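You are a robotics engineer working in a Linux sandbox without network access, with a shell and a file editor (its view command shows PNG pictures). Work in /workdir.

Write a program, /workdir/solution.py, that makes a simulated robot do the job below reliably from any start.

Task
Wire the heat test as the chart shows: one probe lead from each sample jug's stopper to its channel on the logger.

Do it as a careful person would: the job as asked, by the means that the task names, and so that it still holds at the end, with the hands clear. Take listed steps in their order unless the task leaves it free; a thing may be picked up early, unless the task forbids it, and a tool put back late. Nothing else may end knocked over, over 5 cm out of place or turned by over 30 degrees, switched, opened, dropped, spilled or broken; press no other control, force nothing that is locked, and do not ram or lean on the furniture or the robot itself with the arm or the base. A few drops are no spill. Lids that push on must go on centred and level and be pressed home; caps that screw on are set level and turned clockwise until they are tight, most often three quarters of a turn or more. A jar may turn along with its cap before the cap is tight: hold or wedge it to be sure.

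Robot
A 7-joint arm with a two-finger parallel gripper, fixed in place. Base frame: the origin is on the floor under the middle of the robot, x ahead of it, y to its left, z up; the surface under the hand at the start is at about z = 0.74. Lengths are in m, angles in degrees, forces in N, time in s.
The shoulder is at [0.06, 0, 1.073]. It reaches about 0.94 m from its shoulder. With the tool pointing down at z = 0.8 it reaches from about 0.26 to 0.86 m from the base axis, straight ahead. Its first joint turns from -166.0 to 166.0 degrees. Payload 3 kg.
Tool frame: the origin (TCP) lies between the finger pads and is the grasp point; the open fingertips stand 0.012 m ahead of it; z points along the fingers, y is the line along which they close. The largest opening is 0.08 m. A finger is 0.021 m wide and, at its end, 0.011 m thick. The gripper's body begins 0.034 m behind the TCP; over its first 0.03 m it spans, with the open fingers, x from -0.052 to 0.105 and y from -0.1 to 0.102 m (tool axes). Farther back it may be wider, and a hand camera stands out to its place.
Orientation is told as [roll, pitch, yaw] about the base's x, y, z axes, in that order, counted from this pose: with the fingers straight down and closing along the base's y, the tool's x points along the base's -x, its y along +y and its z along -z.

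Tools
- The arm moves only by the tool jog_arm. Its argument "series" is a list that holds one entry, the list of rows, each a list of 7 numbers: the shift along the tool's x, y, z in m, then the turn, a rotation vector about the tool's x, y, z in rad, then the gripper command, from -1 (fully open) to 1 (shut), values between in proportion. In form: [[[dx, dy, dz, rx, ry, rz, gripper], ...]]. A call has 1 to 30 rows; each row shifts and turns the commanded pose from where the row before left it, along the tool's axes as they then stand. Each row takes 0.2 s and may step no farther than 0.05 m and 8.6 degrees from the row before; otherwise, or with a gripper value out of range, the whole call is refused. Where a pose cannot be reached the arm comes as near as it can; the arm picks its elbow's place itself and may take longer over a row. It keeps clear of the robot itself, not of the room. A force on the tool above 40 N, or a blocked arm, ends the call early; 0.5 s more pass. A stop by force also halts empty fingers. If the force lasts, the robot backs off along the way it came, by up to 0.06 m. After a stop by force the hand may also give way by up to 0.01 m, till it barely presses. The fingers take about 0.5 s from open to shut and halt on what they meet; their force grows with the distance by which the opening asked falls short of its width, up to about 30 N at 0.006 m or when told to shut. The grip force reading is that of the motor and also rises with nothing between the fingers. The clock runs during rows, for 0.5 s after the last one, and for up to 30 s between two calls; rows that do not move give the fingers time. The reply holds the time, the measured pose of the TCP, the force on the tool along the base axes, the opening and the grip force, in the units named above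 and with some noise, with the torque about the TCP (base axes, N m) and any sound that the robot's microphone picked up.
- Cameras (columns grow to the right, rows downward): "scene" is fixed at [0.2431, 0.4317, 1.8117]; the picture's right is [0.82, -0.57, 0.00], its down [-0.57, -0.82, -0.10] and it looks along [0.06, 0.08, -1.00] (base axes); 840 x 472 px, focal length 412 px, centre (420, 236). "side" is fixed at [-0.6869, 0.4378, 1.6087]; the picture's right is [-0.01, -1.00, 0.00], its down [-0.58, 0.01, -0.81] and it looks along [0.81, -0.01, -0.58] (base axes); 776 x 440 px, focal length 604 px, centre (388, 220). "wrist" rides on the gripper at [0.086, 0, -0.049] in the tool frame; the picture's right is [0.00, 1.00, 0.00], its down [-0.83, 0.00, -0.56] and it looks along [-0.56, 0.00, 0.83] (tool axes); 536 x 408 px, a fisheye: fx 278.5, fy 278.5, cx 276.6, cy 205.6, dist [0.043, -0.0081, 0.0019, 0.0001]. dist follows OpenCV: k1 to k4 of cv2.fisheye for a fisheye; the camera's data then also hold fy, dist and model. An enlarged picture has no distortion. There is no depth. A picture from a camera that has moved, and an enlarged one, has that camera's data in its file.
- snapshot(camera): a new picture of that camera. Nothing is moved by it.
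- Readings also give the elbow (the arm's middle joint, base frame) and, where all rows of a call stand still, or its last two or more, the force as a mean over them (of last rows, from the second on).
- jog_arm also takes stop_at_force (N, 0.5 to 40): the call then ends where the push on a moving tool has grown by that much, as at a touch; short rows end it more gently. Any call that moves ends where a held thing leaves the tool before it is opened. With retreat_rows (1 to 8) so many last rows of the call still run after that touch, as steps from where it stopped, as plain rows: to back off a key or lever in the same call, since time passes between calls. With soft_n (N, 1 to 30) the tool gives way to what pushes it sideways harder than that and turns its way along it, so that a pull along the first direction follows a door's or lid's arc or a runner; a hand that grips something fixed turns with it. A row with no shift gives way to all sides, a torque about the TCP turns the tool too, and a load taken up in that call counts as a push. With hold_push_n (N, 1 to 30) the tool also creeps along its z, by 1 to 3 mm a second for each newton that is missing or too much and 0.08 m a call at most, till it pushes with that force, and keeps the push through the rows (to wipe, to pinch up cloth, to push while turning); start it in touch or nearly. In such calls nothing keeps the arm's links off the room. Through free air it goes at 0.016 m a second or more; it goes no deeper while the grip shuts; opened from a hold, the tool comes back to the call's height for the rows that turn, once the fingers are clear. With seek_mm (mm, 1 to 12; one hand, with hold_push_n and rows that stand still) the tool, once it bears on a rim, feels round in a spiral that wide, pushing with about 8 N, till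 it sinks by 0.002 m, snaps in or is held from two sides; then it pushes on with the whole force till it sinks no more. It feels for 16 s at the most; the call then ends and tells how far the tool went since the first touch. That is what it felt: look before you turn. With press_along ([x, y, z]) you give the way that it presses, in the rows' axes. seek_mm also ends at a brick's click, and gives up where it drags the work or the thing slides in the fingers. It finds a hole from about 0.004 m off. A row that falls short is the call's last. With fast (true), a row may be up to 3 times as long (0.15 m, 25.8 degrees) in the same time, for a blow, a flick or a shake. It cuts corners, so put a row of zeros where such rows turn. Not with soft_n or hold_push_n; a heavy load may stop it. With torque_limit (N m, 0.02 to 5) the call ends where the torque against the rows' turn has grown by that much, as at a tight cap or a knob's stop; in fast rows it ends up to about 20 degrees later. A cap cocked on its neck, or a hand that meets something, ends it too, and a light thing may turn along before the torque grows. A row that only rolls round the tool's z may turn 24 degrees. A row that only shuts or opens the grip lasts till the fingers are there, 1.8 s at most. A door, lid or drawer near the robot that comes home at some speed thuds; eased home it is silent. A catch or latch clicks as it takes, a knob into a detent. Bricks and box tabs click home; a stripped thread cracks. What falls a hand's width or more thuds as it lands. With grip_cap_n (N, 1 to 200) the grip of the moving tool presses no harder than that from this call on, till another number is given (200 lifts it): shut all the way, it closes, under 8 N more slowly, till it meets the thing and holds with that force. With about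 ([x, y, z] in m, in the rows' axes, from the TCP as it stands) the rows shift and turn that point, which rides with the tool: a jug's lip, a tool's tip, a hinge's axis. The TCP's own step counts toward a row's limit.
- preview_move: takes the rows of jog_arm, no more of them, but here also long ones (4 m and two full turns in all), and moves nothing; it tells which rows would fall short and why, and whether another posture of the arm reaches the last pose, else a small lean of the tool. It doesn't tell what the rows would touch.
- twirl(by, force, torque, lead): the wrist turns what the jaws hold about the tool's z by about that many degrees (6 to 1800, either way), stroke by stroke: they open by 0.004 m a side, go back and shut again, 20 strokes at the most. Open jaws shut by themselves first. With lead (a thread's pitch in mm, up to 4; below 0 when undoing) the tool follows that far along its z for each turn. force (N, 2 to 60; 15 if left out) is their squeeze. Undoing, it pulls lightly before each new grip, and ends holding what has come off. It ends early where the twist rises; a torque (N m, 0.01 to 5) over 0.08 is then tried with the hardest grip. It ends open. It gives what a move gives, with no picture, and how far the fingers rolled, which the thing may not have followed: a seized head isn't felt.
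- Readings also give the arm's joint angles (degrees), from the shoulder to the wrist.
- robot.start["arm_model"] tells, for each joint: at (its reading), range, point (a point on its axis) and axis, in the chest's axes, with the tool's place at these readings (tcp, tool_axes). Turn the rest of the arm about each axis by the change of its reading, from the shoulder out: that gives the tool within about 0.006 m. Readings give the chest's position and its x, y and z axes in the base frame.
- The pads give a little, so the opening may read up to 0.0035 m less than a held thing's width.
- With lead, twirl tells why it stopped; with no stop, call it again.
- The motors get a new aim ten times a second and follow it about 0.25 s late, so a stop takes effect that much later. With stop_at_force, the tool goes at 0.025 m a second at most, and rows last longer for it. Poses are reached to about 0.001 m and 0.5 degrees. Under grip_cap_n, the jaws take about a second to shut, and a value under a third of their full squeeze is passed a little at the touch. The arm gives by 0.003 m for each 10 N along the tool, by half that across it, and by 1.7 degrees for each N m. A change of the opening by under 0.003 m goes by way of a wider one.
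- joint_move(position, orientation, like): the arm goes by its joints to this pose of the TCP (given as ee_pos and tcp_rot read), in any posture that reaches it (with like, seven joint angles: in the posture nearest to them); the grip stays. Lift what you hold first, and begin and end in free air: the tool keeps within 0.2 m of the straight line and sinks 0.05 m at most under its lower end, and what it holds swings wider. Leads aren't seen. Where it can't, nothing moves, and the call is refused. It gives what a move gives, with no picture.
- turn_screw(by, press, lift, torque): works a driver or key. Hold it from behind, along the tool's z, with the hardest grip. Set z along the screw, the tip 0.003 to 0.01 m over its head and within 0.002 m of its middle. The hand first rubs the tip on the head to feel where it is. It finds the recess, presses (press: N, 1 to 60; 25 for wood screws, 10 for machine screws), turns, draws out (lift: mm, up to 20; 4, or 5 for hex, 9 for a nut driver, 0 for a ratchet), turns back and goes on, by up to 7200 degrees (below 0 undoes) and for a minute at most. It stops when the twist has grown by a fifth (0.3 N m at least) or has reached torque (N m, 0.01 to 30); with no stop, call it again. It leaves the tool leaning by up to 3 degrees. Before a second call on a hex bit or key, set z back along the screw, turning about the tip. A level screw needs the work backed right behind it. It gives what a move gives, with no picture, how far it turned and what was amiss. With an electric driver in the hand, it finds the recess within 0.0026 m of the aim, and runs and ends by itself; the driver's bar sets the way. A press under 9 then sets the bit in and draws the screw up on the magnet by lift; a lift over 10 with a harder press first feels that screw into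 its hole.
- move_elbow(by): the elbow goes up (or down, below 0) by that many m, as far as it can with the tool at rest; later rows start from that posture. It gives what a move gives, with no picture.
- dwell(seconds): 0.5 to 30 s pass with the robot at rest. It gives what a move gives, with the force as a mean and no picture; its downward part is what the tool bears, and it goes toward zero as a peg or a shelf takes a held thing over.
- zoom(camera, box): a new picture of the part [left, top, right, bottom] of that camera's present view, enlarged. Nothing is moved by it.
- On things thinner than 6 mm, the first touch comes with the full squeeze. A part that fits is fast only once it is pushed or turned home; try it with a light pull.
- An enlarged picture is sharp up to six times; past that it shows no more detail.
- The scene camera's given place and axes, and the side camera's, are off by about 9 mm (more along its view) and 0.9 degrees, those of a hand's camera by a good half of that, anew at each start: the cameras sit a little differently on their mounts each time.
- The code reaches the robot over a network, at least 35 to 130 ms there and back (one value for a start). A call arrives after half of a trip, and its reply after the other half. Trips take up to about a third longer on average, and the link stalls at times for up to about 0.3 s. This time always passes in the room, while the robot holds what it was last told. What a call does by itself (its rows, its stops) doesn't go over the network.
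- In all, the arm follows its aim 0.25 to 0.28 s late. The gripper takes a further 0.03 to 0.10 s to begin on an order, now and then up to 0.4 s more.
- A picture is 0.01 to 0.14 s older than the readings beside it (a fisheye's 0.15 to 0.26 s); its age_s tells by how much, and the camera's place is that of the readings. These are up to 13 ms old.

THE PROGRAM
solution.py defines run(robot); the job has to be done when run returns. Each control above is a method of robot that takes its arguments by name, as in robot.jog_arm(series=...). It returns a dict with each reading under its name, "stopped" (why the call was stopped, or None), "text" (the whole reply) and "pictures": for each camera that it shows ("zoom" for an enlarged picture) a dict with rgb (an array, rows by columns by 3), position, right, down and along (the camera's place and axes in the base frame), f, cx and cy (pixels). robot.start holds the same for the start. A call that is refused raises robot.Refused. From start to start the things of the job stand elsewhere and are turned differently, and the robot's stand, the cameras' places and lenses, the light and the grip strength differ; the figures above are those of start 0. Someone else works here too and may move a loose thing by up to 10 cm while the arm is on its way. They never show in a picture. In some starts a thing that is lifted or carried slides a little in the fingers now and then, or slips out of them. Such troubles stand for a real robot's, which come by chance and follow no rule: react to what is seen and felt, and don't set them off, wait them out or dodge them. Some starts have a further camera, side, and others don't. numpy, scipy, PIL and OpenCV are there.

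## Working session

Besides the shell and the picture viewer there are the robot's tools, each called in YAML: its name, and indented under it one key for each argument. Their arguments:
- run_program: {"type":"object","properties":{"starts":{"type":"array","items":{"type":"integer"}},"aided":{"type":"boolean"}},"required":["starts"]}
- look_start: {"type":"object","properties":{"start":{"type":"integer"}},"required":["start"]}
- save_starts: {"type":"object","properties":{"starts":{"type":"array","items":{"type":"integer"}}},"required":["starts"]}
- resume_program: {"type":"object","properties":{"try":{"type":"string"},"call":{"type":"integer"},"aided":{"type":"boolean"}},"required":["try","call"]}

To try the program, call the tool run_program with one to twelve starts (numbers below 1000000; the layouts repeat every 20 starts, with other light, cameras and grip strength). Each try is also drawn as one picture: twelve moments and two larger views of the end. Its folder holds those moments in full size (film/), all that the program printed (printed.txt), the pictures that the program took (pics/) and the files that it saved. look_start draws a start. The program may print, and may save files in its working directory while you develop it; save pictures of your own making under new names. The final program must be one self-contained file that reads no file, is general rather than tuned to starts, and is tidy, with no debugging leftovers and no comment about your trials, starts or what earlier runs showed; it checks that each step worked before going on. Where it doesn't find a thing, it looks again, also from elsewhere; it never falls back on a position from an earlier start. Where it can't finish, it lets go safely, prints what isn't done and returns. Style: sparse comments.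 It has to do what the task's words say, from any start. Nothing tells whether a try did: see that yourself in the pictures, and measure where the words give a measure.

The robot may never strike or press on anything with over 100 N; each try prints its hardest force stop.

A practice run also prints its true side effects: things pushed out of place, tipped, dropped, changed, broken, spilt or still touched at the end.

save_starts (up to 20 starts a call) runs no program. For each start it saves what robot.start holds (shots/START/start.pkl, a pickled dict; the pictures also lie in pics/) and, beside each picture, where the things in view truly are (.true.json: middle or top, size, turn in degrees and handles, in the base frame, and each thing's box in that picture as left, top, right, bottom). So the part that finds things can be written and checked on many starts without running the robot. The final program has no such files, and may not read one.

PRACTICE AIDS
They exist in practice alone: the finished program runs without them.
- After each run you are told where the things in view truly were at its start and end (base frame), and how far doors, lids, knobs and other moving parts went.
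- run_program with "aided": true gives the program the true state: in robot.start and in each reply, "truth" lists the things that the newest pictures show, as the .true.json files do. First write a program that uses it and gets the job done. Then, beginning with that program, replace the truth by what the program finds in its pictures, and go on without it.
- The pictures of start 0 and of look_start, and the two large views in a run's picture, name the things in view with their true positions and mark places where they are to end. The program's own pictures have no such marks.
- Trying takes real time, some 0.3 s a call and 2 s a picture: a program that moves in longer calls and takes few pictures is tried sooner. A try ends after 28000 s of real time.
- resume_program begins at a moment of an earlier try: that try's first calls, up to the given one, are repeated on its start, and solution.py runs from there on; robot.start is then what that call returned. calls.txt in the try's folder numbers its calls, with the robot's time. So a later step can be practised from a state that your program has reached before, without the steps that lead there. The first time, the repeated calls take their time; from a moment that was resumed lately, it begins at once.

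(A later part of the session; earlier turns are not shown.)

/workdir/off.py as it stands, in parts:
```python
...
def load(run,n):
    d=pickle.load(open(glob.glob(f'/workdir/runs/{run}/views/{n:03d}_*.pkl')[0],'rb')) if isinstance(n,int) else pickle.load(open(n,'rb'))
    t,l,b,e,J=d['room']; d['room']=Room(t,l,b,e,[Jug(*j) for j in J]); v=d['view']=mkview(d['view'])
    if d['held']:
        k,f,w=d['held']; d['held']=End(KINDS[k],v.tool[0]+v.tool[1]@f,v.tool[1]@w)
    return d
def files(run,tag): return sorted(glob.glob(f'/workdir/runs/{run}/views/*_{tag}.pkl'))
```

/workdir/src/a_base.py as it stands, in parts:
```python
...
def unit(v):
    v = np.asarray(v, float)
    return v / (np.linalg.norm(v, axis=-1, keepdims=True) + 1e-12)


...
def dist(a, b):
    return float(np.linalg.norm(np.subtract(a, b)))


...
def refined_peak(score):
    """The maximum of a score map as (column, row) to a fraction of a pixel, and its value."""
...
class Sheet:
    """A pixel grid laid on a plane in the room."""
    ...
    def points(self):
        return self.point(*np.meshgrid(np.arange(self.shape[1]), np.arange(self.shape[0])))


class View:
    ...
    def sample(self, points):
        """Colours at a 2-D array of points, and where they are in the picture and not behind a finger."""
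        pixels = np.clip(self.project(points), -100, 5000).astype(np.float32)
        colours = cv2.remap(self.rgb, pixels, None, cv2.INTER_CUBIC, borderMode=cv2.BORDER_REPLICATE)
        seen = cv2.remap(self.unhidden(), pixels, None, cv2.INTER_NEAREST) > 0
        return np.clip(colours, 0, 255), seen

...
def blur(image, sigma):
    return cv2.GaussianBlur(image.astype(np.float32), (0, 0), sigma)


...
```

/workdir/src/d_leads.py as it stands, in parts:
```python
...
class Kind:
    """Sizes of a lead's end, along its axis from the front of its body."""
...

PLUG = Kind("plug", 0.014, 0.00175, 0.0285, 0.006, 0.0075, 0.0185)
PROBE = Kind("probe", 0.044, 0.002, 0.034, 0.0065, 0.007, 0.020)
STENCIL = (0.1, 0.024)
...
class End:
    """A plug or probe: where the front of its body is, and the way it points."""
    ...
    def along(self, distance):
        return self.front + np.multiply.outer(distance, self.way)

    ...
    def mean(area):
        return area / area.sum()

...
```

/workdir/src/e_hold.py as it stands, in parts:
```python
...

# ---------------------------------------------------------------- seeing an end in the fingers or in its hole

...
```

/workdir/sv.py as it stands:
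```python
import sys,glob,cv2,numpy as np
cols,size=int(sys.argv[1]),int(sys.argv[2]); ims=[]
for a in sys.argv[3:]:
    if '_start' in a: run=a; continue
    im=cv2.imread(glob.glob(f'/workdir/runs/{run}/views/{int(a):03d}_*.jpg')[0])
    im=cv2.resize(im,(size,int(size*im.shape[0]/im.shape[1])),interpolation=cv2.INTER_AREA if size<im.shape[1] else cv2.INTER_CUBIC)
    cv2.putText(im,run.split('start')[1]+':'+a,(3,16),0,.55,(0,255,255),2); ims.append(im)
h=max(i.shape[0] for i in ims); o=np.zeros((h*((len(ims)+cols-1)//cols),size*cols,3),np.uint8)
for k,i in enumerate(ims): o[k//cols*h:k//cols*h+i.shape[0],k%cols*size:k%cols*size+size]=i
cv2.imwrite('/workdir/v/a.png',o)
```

```bash
cd /workdir; python sv.py 5 290 015_start7 19 21 22 25 28 015_start3 14 16 17 20 25 015_start2 14 17 20 23 26 29 32 35 53 79; python - <<'E'
import re
L=[l.split() for l in open('/workdir/runs/015_start2/calls.txt')]
t=[float(l[1]) for l in L]
print([(l[0],l[1],l[3]) for l in L if 56<float(l[1])<100])
E
```

```text
[('50', '60.5', 'joint_move'), ('51', '62.3', 'joint_move'), ('52', '64.0', 'joint_move'), ('53', '65.2', 'joint_move'), ('54', '66.3', 'dwell'), ('55', '66.3', 'zoom'), ('56', '68.4', 'jog_arm'), ('57', '70.9', 'jog_arm'), ('58', '71.7', 'jog_arm'), ('59', '72.7', 'dwell'), ('60', '74.5', 'jog_arm'), ('61', '76.2', 'jog_arm'), ('62', '77.1', 'jog_arm'), ('63', '78.4', 'jog_arm'), ('64', '80.4', 'joint_move'), ('65', '82.6', 'jog_arm'), ('66', '83.8', 'jog_arm'), ('67', '86.3', 'jog_arm'), ('68', '87.5', 'jog_arm'), ('69', '91.5', 'joint_move'), ('70', '93.4', 'joint_move'), ('71', '95.3', 'joint_move'), ('72', '96.3', 'dwell'), ('73', '96.4', 'snapshot'), ('74', '98.3', 'joint_move'), ('75', '99.4', 'dwell'), ('76', '99.4', 'snapshot')]
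```

View /workdir/v/a.png

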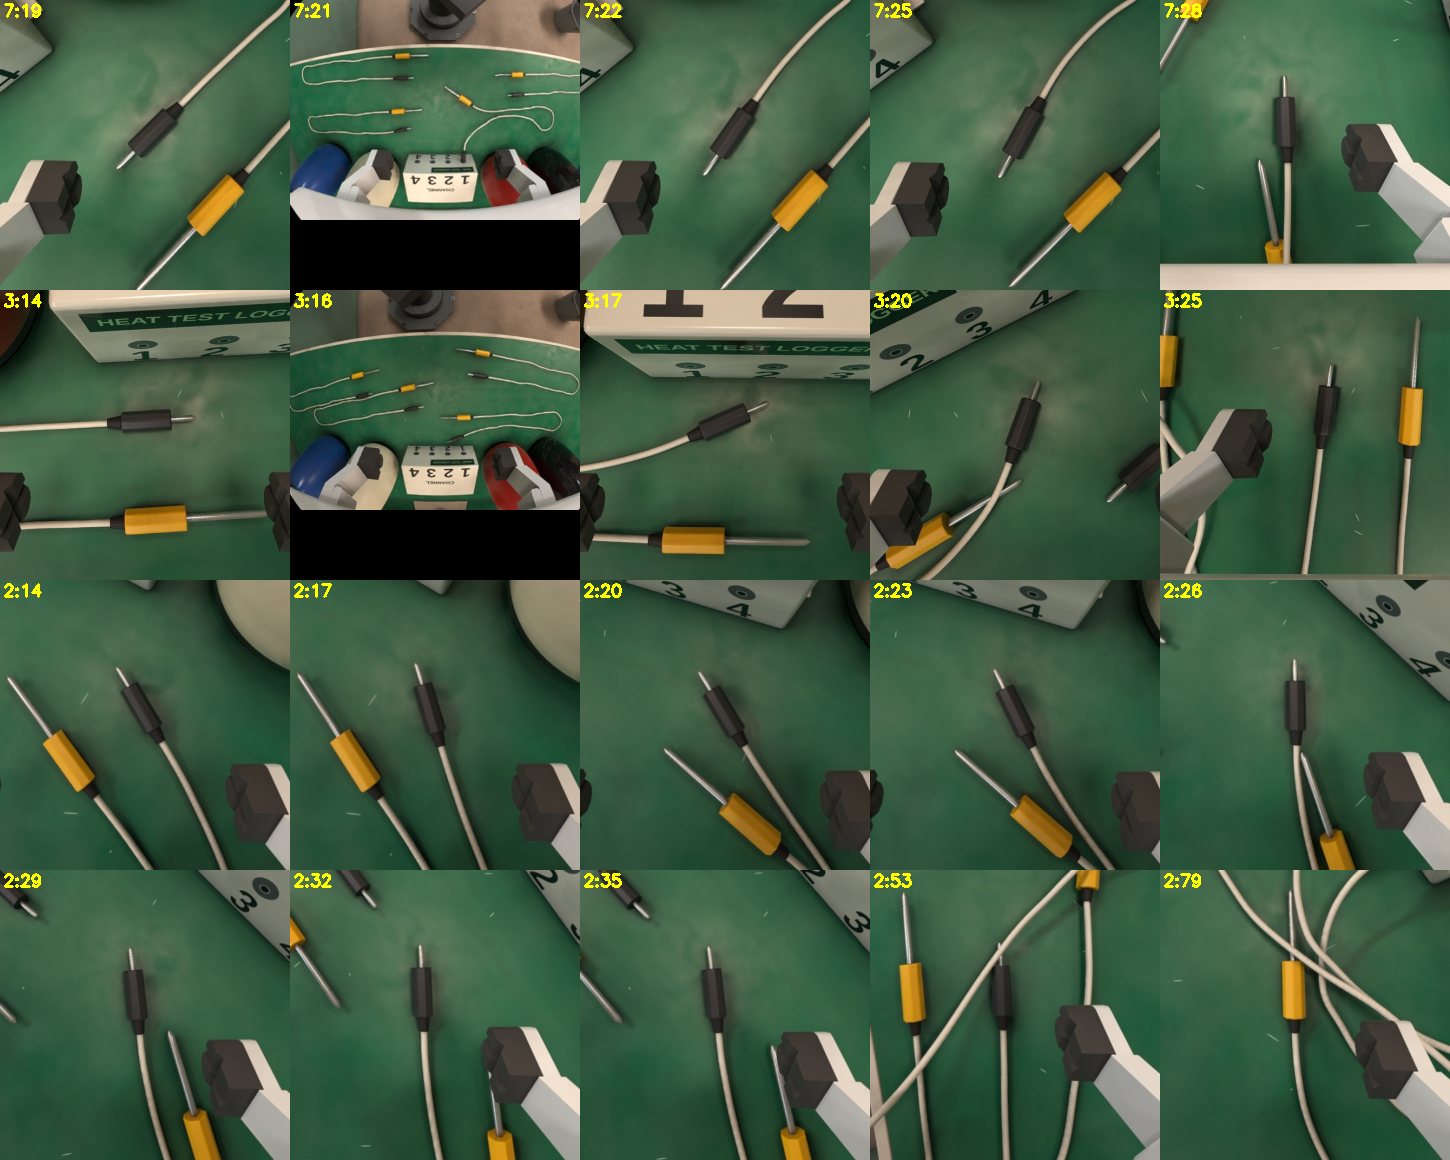

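```bash
cd /workdir; cat > solution.py <<'E'
import numpy as np
from scipy.spatial.transform import Rotation
def run(robot):
    r=robot.start
    def show(r): print({k:r.get(k) for k in ('time','ee_pos','tcp_rot','ft_force','moment','joint angles','stopped','heard')})
    show(r)
    R=Rotation.from_euler('xyz',r['tcp_rot'],degrees=True).as_matrix()@np.diag([-1.,1,-1])
    g=1-0.038/0.04
    d=R.T@[0,0,-1.]
    r=robot.jog_arm(series=[[[*(d*0.0025),0,0,0,g]]*6],stop_at_force=4); show(r)
    r=robot.jog_arm(series=[[[*(d*0.005/6),0,0,0,g]]*6],stop_at_force=3); print(r['text'])
E
```

```text
(no output)
```

resume_program:
  try: "015_start2"
  call: 59

```text
start 2: the program ran to its end; ended at 75 s after 2 calls; force stops 0; side effects: none; picture: runs/016_start2/film.png
truly, at the start (base frame, m): probe lead middle [-0.016, 0.513, 0.732]; temperature probe middle [0.144, 0.387, 0.746], turned -118.0 degrees; jack plug middle [0.153, 0.442, 0.746], turned -118.0 degrees; probe lead middle [0.1, 0.585, 0.742]; temperature probe middle [0.242, 0.437, 0.746], turned -130.0 degrees; jack plug middle [0.261, 0.489, 0.746], turned 82.0 degrees; probe lead middle [0.444, 0.093, 0.743]; temperature probe middle [0.299, 0.238, 0.746], turned -145.0 degrees; jack plug middle [0.352, 0.254, 0.746], turned 33.0 degrees; probe lead middle [0.446, 0.184, 0.743]; temperature probe middle [0.373, 0.37, 0.746], turned 24.0 degrees; jack plug middle [0.426, 0.373, 0.746], turned 18.0 degrees; sample jug middle [0.559, 0.429, 0.862], turned -133.0 degrees; sample jug middle [0.684, 0.319, 0.862], turned -134.0 degrees
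truly, at the end (base frame, m): probe lead middle [-0.016, 0.513, 0.732]; temperature probe middle [0.144, 0.387, 0.746], turned -118.0 degrees; jack plug middle [0.153, 0.442, 0.746], turned -118.0 degrees; probe lead middle [0.1, 0.585, 0.742]; temperature probe middle [0.242, 0.437, 0.746], turned -130.0 degrees; jack plug middle [0.261, 0.489, 0.746], turned 82.0 degrees; probe lead middle [0.444, 0.093, 0.743]; temperature probe middle [0.299, 0.238, 0.746], turned -145.0 degrees; jack plug middle [0.352, 0.254, 0.746], turned 33.0 degrees; probe lead middle [0.446, 0.184, 0.743]; temperature probe middle [0.373, 0.37, 0.746], turned 24.0 degrees; jack plug middle [0.426, 0.373, 0.746], turned 18.0 degrees; sample jug middle [0.559, 0.429, 0.862], turned -133.0 degrees; sample jug middle [0.684, 0.319, 0.862], turned -134.0 degrees; sample jug middle [0.307, 0.675, 0.862], turned -135.0 degrees
{'time': 71.9, 'ee_pos': [0.4265, 0.3692, 0.7808], 'tcp_rot': [-0.1, 45.2, -108.3], 'ft_force': [-0.9, 0.1, 0.4], 'moment': [0.03, -0.01, -0.02], 'joint angles': [45.9, 27.0, -2.2, 132.8, 135.3, 29.3, 21.1], 'stopped': None, 'heard': None}
{'time': 73.7, 'ee_pos': [0.4272, 0.3686, 0.7672], 'tcp_rot': [0.0, 45.2, -108.2], 'ft_force': [0.0, 0.4, 0.0], 'moment': [0.01, 0.04, 0.01], 'joint angles': [45.9, 29.2, -2.5, 131.9, 136.4, 30.4, 19.7], 'stopped': None, 'heard': None}
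time: 75.4
ee_pos: [0.4279, 0.3686, 0.7612]
tcp_rot: [-0.1, 45.2, -108.3]
ft_force: [0.1, 0.1, 0.5]
moment: [0.0, 0.0, 0.0]
grip_width: 0.0383
finger_force: 0.1
joint angles: [45.8, 30.2, -2.7, 131.5, 136.7, 30.9, 19.2]
elbow: [0.2241, 0.1629, 1.3038]
joints allow a turn about the tool's z of: [160.0, -290.0]
chest position: [0.0001, -0.0001, 1.0731]
chest axes: [[1.0, 0.0, 0.0], [0.0, 1.0, 0.0], [0.0, 0.0, 1.0]]
```

```bash
cd /workdir; python - <<'E'
p='/workdir/src/e_hold.py'; s=open(p).read()
i=s.index('# ---------------------------------------------------------------- seeing an end in')
open(p,'w').write(s[:i].rstrip('\n')+'\n')
p='/workdir/src/d_leads.py'; s=open(p).read()
s=s.replace('''PLUG = Kind("plug", 0.014, 0.00175, 0.0285, 0.006, 0.0075, 0.0185)
PROBE = Kind("probe", 0.044, 0.002, 0.034, 0.0065, 0.007, 0.020)''','''PLUG = Kind("plug", 0.014, 0.00175, 0.028, 0.006, 0.008, 0.0185)
PROBE = Kind("probe", 0.045, 0.002, 0.032, 0.0065, 0.008, 0.019)''')
open(p,'w').write(s)
E
cat > src/e_inhand.py <<'E'


# ---------------------------------------------------------------- seeing an end in the fingers or in its hole

class Strip:
    """The picture along an end's supposed axis; distances count from the front of its body."""

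    def __init__(self, view, end, step=0.0001):
        self.end, self.step = end, step
        self.sideways = unit(np.cross(end.front - view.place, end.way))
        self.upward = np.cross(self.sideways, end.way)
        self.foot, self.range = (view.place - end.front) @ np.column_stack([end.way, self.upward])
        sheet = Sheet(end.front, self.sideways, end.way, 0.02, 0.15, step)
        self.ahead, self.aside = ((np.arange(n) - n // 2) * step for n in sheet.shape)
        self.logs = np.log(blur(view.sample(sheet.points())[0], 1.8) + 14)
        self.slopes = np.stack(np.gradient(self.logs, step / 0.001, axis=(0, 1)), -1)

    def rise(self, channel, inner, outer):
        """How steeply a colour brightens towards the tip, within a band on both sides of the axis."""
        band = (np.abs(self.aside) >= inner) & (np.abs(self.aside) < outer)
        return ndimage.gaussian_filter1d(self.slopes[:, band, channel, 0].mean(1), 1.5)

    def edge(self, ahead, aside, normal):
        rows = np.clip(np.rint((ahead - self.ahead[0]) / self.step).astype(int), 0, len(self.ahead) - 1)
        cols = np.clip(np.rint((aside - self.aside[0]) / self.step).astype(int), 0, len(self.aside) - 1)
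        return np.sqrt(np.linalg.norm((self.slopes[rows, cols] * normal[..., None, :]).sum(-1), axis=-1))

    def peak(self, profile, centre, slack):
        place, value = refined_peak(np.where(np.abs(self.ahead - centre) < slack, profile, -9)[None])
        return self.ahead[0] + place[0] * self.step, value

    def appears(self, ahead, up):
        return self.foot + (ahead - self.foot) * self.range / (self.range - up)

    def body_marks(self, slack):
        """Where the body's front and the rear of the body or boot appear, and how clearly."""
        kind = self.end.kind
        front = self.rise(2 if kind is PROBE else 1, 0.0029, 0.0044)
        rear = self.rise(0, 0, 0.0012) * (1 if kind is PROBE else -1)
        length = -self.appears(-kind.body, kind.radius) if kind is PROBE else -self.appears(-kind.body - kind.boot, 0.0025)
        support = np.roll(ndimage.maximum_filter1d(rear, int(0.006 / self.step)), int(length / self.step))
        front = self.peak(front, self.peak(np.minimum(front, 1.5) + 0.7 * support, 0, slack)[0], 0.001)
        return self.peak(rear, front[0] - length, 0.004), front

    def pin_line(self, front):
        """The pin's middle line, as its offset at the body's front and its slope."""
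        kind = self.end.kind
        offsets, slopes, run = np.meshgrid(np.arange(-12, 13) * 0.0001, np.arange(-20, 21) * 0.003,
                                           np.linspace(0.001, 0.8 * kind.pin, 40), indexing="ij")
        score = sum(self.edge(front + run, offsets + slopes * run + side * kind.pin_radius, np.array([0, 1])).mean(-1)
                    for side in (-1, 1)) - (slopes[..., 0] / 0.2) ** 2
        best = np.unravel_index(np.argmax(score), score.shape)
        return offsets[best][0], slopes[best][0]

    def tip_mark(self, front, offset, slope):
        kind = self.end.kind
        corners = [[0, 0], [-0.1, 0.5], [-3.4, 2]] if kind is PROBE else [[0, 0], [-0.15, 0.6], [-0.8, 1.25], [-2, 1.7]]
        score = 0
        for side in (-1, 1):
            for a, b in itertools.pairwise(np.array(corners) * [0.001, side * 0.001]):
                for ahead, aside in np.linspace(a, b, int(dist(a, b) / 0.0002) + 2)[1:]:
                    places = self.ahead + ahead
                    score = score + self.edge(places, offset + slope * (places - front) + aside, unit([b[1] - a[1], a[0] - b[0]]))
        score = ndimage.gaussian_filter1d(score, 1)
        place, value = self.peak(score, front + kind.pin, 0.001 + 0.12 * kind.pin)
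        return place, 1 - np.median(score[np.abs(self.ahead - place - 0.003) < 0.002]) / value


def held_end(view, guess):
    """How an end sits in the fingers, from how its parts are foreshortened; None where it can't be made out."""
    kind, strip = guess.kind, Strip(view, guess)
    rear, front = strip.body_marks(0.013)
    offset, slope = strip.pin_line(front[0])
    marks, clarity = np.array([rear, front, strip.tip_mark(front[0], offset, slope)]).T
    trust = np.clip((clarity - 0.2) / 0.3, 0, 1)
    if trust[1] == 0 or trust.sum() < 1:
        return None
    parts = np.array([-kind.body - (kind.boot if kind is PLUG else 0), 0, kind.pin])
    radii = np.array([0.0025 if kind is PLUG else 0.96 * kind.radius, 0.75 * kind.radius, 0])
    pivot = front[0] - kind.grip

    def outline(x):
        ahead, up, pitch = x
        rims = [strip.appears(ahead + parts * np.cos(pitch) - r * np.sin(pitch),
                              up + parts * np.sin(pitch) + r * np.cos(pitch)) for r in (radii, -radii)]
        return np.array([min(rims[0][0], rims[1][0]), max(rims[0][1], rims[1][1]), rims[0][2]])

    def misses(x):
        return np.r_[trust * (outline(x) - marks) / 0.00012, (x[1] + (pivot - x[0]) * x[2]) / 0.001, x[2] / 0.09]

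    fit = least_squares(misses, [front[0], 0, 0], x_scale=[0.001, 0.001, 0.03])
    ahead, up, pitch = fit.x
    print("   marks", kind.name, (marks * 1000).round(2), clarity.round(2), "fit", (fit.x * [1000, 1000, 57.3]).round(1), round(fit.cost, 1), "lat", round(offset * 1000, 1), round(slope * 57.3, 1))
    way = unit(guess.way + slope * strip.sideways + np.tan(pitch) * strip.upward)
    return End(kind, guess.along(ahead) + up * strip.upward + offset * strip.sideways, way)
E
cat > t6.py <<'E'
from off import *
for run in ('015_start0','015_start2','015_start7','015_start3'):
  for f in files(run,'inspect'):
    d=load(run,f); v,e=d['view'],d['held']
    print(run[9:],f.split('/')[-1][:3],end=''); t=time.time()
    r=held_end(v,e)
    if r is None: print('none')
print(time.time()-t)
E
python t6.py
```

```text
0 015   marks plug [-32.95   4.09  18.19] [1.79 1.28 0.79] fit [ 4.1 -0.8 -1.9] 2.6 lat -1.0 0.2
0 016   marks plug [-36.83   0.13  11.55] [1.7  1.18 0.11] fit [-0.3  0.2  2.6] 0.3 lat 1.2 -0.9
0 023   marks plug [-39.62  -1.03  12.77] [1.69 1.64 0.81] fit [-1.2  0.6 -3.4] 1.7 lat -0.5 0.2
0 024   marks plug [-37.88   0.69  12.15] [1.67 1.36 0.46] fit [-1.   2.6  6.2] 52.9 lat 0.7 1.2
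0 028   marks plug [-36.7    0.56  12.35] [1.81 1.08 0.71] fit [-1.1  3.4 10.9] 29.6 lat -0.3 0.0
0 029   marks plug [-34.71   2.55  13.95] [1.36 0.8  0.26] fit [1.8 0.8 3.7] 5.5 lat -1.2 -1.0
0 033   marks plug [-36.28   1.19  14.58] [1.84 0.94 0.82] fit [0.6 0.3 1.7] 0.2 lat 0.5 1.2
0 034   marks plug [-37.02  -0.47  12.08] [1.48 0.76 0.56] fit [-1.7  2.6 10. ] 4.4 lat 0.0 0.0
0 038   marks probe [-34.61  -0.28  39.09] [2.09 1.14 0.14] fit [-0.4 -2.1 -4.8] 0.6 lat 1.1 0.5
0 040   marks probe [-33.41   1.42  47.49] [1.86 1.64 0.56] fit [0.7 1.  5.5] 1.1 lat 0.3 -0.2
0 044   marks probe [-34.06   0.57  43.22] [2.11 1.15 0.42] fit [ 0.4 -1.8 -5.3] 0.5 lat 0.8 1.4
0 046   marks probe [-34.58  -0.41  45.19] [2.44 1.4  0.82] fit [-1.3 -0.3  6.9] 5.1 lat 0.9 0.3
0 062   marks probe [-34.52  -0.23  42.98] [2.29 1.31 0.59] fit [-0.6 -2.2 -2.6] 1.7 lat -0.7 0.2
0 064   marks probe [-33.6    0.63  44.1 ] [2.61 3.06 0.87] fit [ 0.3 -2.2 -1.6] 2.3 lat 0.4 0.7
0 074   marks probe [-25.48   9.33  54.15] [2.18 0.8  0.45] fit [ 9.2  1.  -1.4] 1.3 lat 1.1 1.5
0 076   marks probe [-35.66  -0.86  45.83] [2.49 2.36 0.6 ] fit [-1.2  1.8  3.6] 0.5 lat 0.8 0.5
2 039   marks plug [-36.4    1.39  14.93] [1.57 0.58 0.83] fit [ 0.9  0.  -0.6] 0.0 lat 1.1 0.0
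2 040   marks plug [-37.     0.49  14.34] [1.38 0.72 0.51] fit [ 0.2 -0.8 -2. ] 2.0 lat -0.3 1.0
2 044   marks plug [-29.21   7.27  19.22] [1.39 0.76 0.33] fit [ 6.1  2.7 10.6] 10.6 lat -1.2 -1.5
2 045   marks plug [-36.91  -0.32  11.05] [1.34 0.58 0.17] fit [-1.   1.   5.9] 1.1 lat 1.2 2.2
2 049   marks plug [-37.48   0.29  11.75] [1.45 0.7  0.47] fit [-1.4  3.1  9.1] 35.7 lat -1.2 -1.9
2 050   marks plug [-37.81  -0.84  10.55] [1.24 0.56 0.25] fit [-1.8  1.5  6.5] 3.2 lat 1.2 1.9
2 057   marks plug [-37.96   0.17  13.7 ] [1.54 0.56 0.84] fit [-0.3  0.  -1.7] 0.3 lat 0.6 1.2
2 058   marks plug [-36.78   0.68  15.11] [1.16 0.7  0.65] fit [ 0.9 -1.8 -6.1] 13.3 lat 1.2 0.2
2 062   marks probe [-35.38  -1.11  44.24] [2.02 0.94 0.75] fit [-2.3 -0.1  8.6] 6.1 lat 1.2 0.2
2 064   marks probe [-34.47   0.68  45.59] [1.75 1.29 0.69] fit [-0.   0.1  2.3] 0.5 lat -0.1 0.2
2 068   marks probe [-35.2   -0.3   40.27] [2.   0.55 0.05] fit [-0.7 -1.6 -3.4] 0.4 lat 0.5 0.9
2 070   marks probe [-34.34   0.93  46.14] [1.65 1.42 0.66] fit [0.3 0.6 2.7] 0.2 lat -0.2 0.5
2 074   marks probe [-34.2    1.12  46.59] [1.9  0.85 0.8 ] fit [0.4 0.9 3.7] 0.3 lat 0.3 1.0
2 076   marks probe [-35.42  -1.14  45.39] [1.75 1.53 0.71] fit [-2.5  1.9 12.7] 5.4 lat -0.3 0.2
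2 083   marks probe [-35.26  -0.4   43.34] [2.03 0.85 0.43] fit [-0.9 -1.3 -1.4] 0.6 lat 0.7 0.5
2 085   marks probe [-33.8    0.33  46.36] [1.73 1.41 0.62] fit [-1.   0.7 11. ] 6.5 lat -0.3 0.3
7 015   marks plug [-28.25   8.17  21.05] [1.86 1.38 0.45] fit [ 7.8 -3.5 -4.3] 3.0 lat -0.9 0.9
7 016   marks plug [-36.39   0.03  16.65] [ 1.79  1.33 -0.23] fit [0.  0.5 2.5] 0.2 lat -0.2 0.7
7 032   marks plug [-36.1    1.03  14.64] [1.74 1.34 0.81] fit [0.6 1.3 3.5] 1.2 lat -0.1 0.0
7 033   marks plug [-37.05  -0.03  13.33] [1.48 1.29 0.33] fit [-0.5  1.   3.2] 1.4 lat -0.7 0.2
7 037   marks plug [-36.44   0.52  12.13] [1.55 1.22 0.48] fit [-1.4  5.4 15.4] 39.5 lat -1.1 1.2
7 038   marks plug [-36.93  -0.01  12.02] [1.65 1.16 0.31] fit [-0.9  2.4  8. ] 10.1 lat -0.5 0.2
3 021   marks plug [-36.08   1.96  15.52] [1.73 1.69 0.71] fit [ 1.6  1.2 -0.1] 2.9 lat 0.1 0.0
3 022   marks plug [-37.74   0.28  12.71] [1.73 1.41 0.45] fit [-0.9  2.2  5.2] 22.5 lat 0.9 0.2
3 026   marks plug [-35.25   1.71  13.15] [1.89 0.97 0.44] fit [-0.1  4.2 13.2] 37.5 lat -1.2 0.9
3 027   marks plug [-36.58   0.52  12.53] [1.71 0.61 0.47] fit [-1.   3.5 11.2] 23.6 lat -0.7 1.2
0.0982060432434082
```

```bash
cd /workdir; ls; wc -l src/*; cat mk.sh dev_tail.py lg.sh
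```

```text
__pycache__
ba.py
cal0.pkl
cal0b.pkl
dev.py
dev_tail.py
ends.pkl
exp1.py
exp_head.py
lg.sh
mk.sh
mont.py
off.py
pics
runs
shots
solution.py
src
start0
sv.py
t.py
t2.py
t3.py
t4.py
t5.py
t6.py
v
  217 src/a_base.py
  330 src/b_arm.py
  157 src/c_see.py
  195 src/d_leads.py
   86 src/e_hold.py
   95 src/e_inhand.py
  335 src/f_job.py
 1415 total
cd /workdir; cat src/[a-y]_*.py dev_tail.py > solution.py; python -c "import solution"


_run = run
def run(robot):
    import pickle, sys, os, builtins, time
    np.set_printoptions(precision=4, suppress=True, linewidth=160)
    os.makedirs('views', exist_ok=True)
    log = open('log.txt', 'w')
    def say(*a, **k):
        builtins.print(*a, file=log, flush=True)
        if not str(a[0]).startswith(('  ', '#')): builtins.print(*a)
    globals()['print'] = say
    old = Hand.picture; n = [0]
    def picture(self, *a):
        v = old(self, *a); f = sys._getframe(1); tag = f.f_code.co_name; job = f.f_locals.get('self')
        d = dict(v.__dict__); d['rgb'] = v.rgb.astype(np.uint8); r = self.room
        held = getattr(job, 'held', None)
        pickle.dump({'view': d, 'mount': self.mount, 'args': a, 'time': self.reading['time'],
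                     'room': (r.table, r.logger, r.back, r.edge, [(j.hole, j.colour, j.channel, j.wired) for j in r.jugs]),
                     'held': held and (held.kind.name, held.front, held.way),
                     'leads': [({k.name: (e.front, e.way) for k, e in l.ends.items()}, l.jug.channel, [k.name for k in l.seated]) for l in getattr(job, 'leads', [])]},
                    open(f'views/{n[0]:03d}_{tag}.pkl', 'wb'))
        cv2.imwrite(f'views/{n[0]:03d}_{tag}.jpg', d['rgb'][..., ::-1]); say(f'    [{n[0]} {tag}]'); n[0] += 1
        return v
    Hand.picture = picture
    t = time.time()
    try: _run(robot)
    finally: say('   wall', round(time.time() - t), 'cpu', round(time.process_time()))
tr '\n' '~' < runs/$1/log.txt | sed -E 's/~    \[([0-9]+) [a-z_]+\]/ [\1]/g; s/~   /; /g; s/ +/ /g; s/\[ /[/g' | tr '~' '\n'
```

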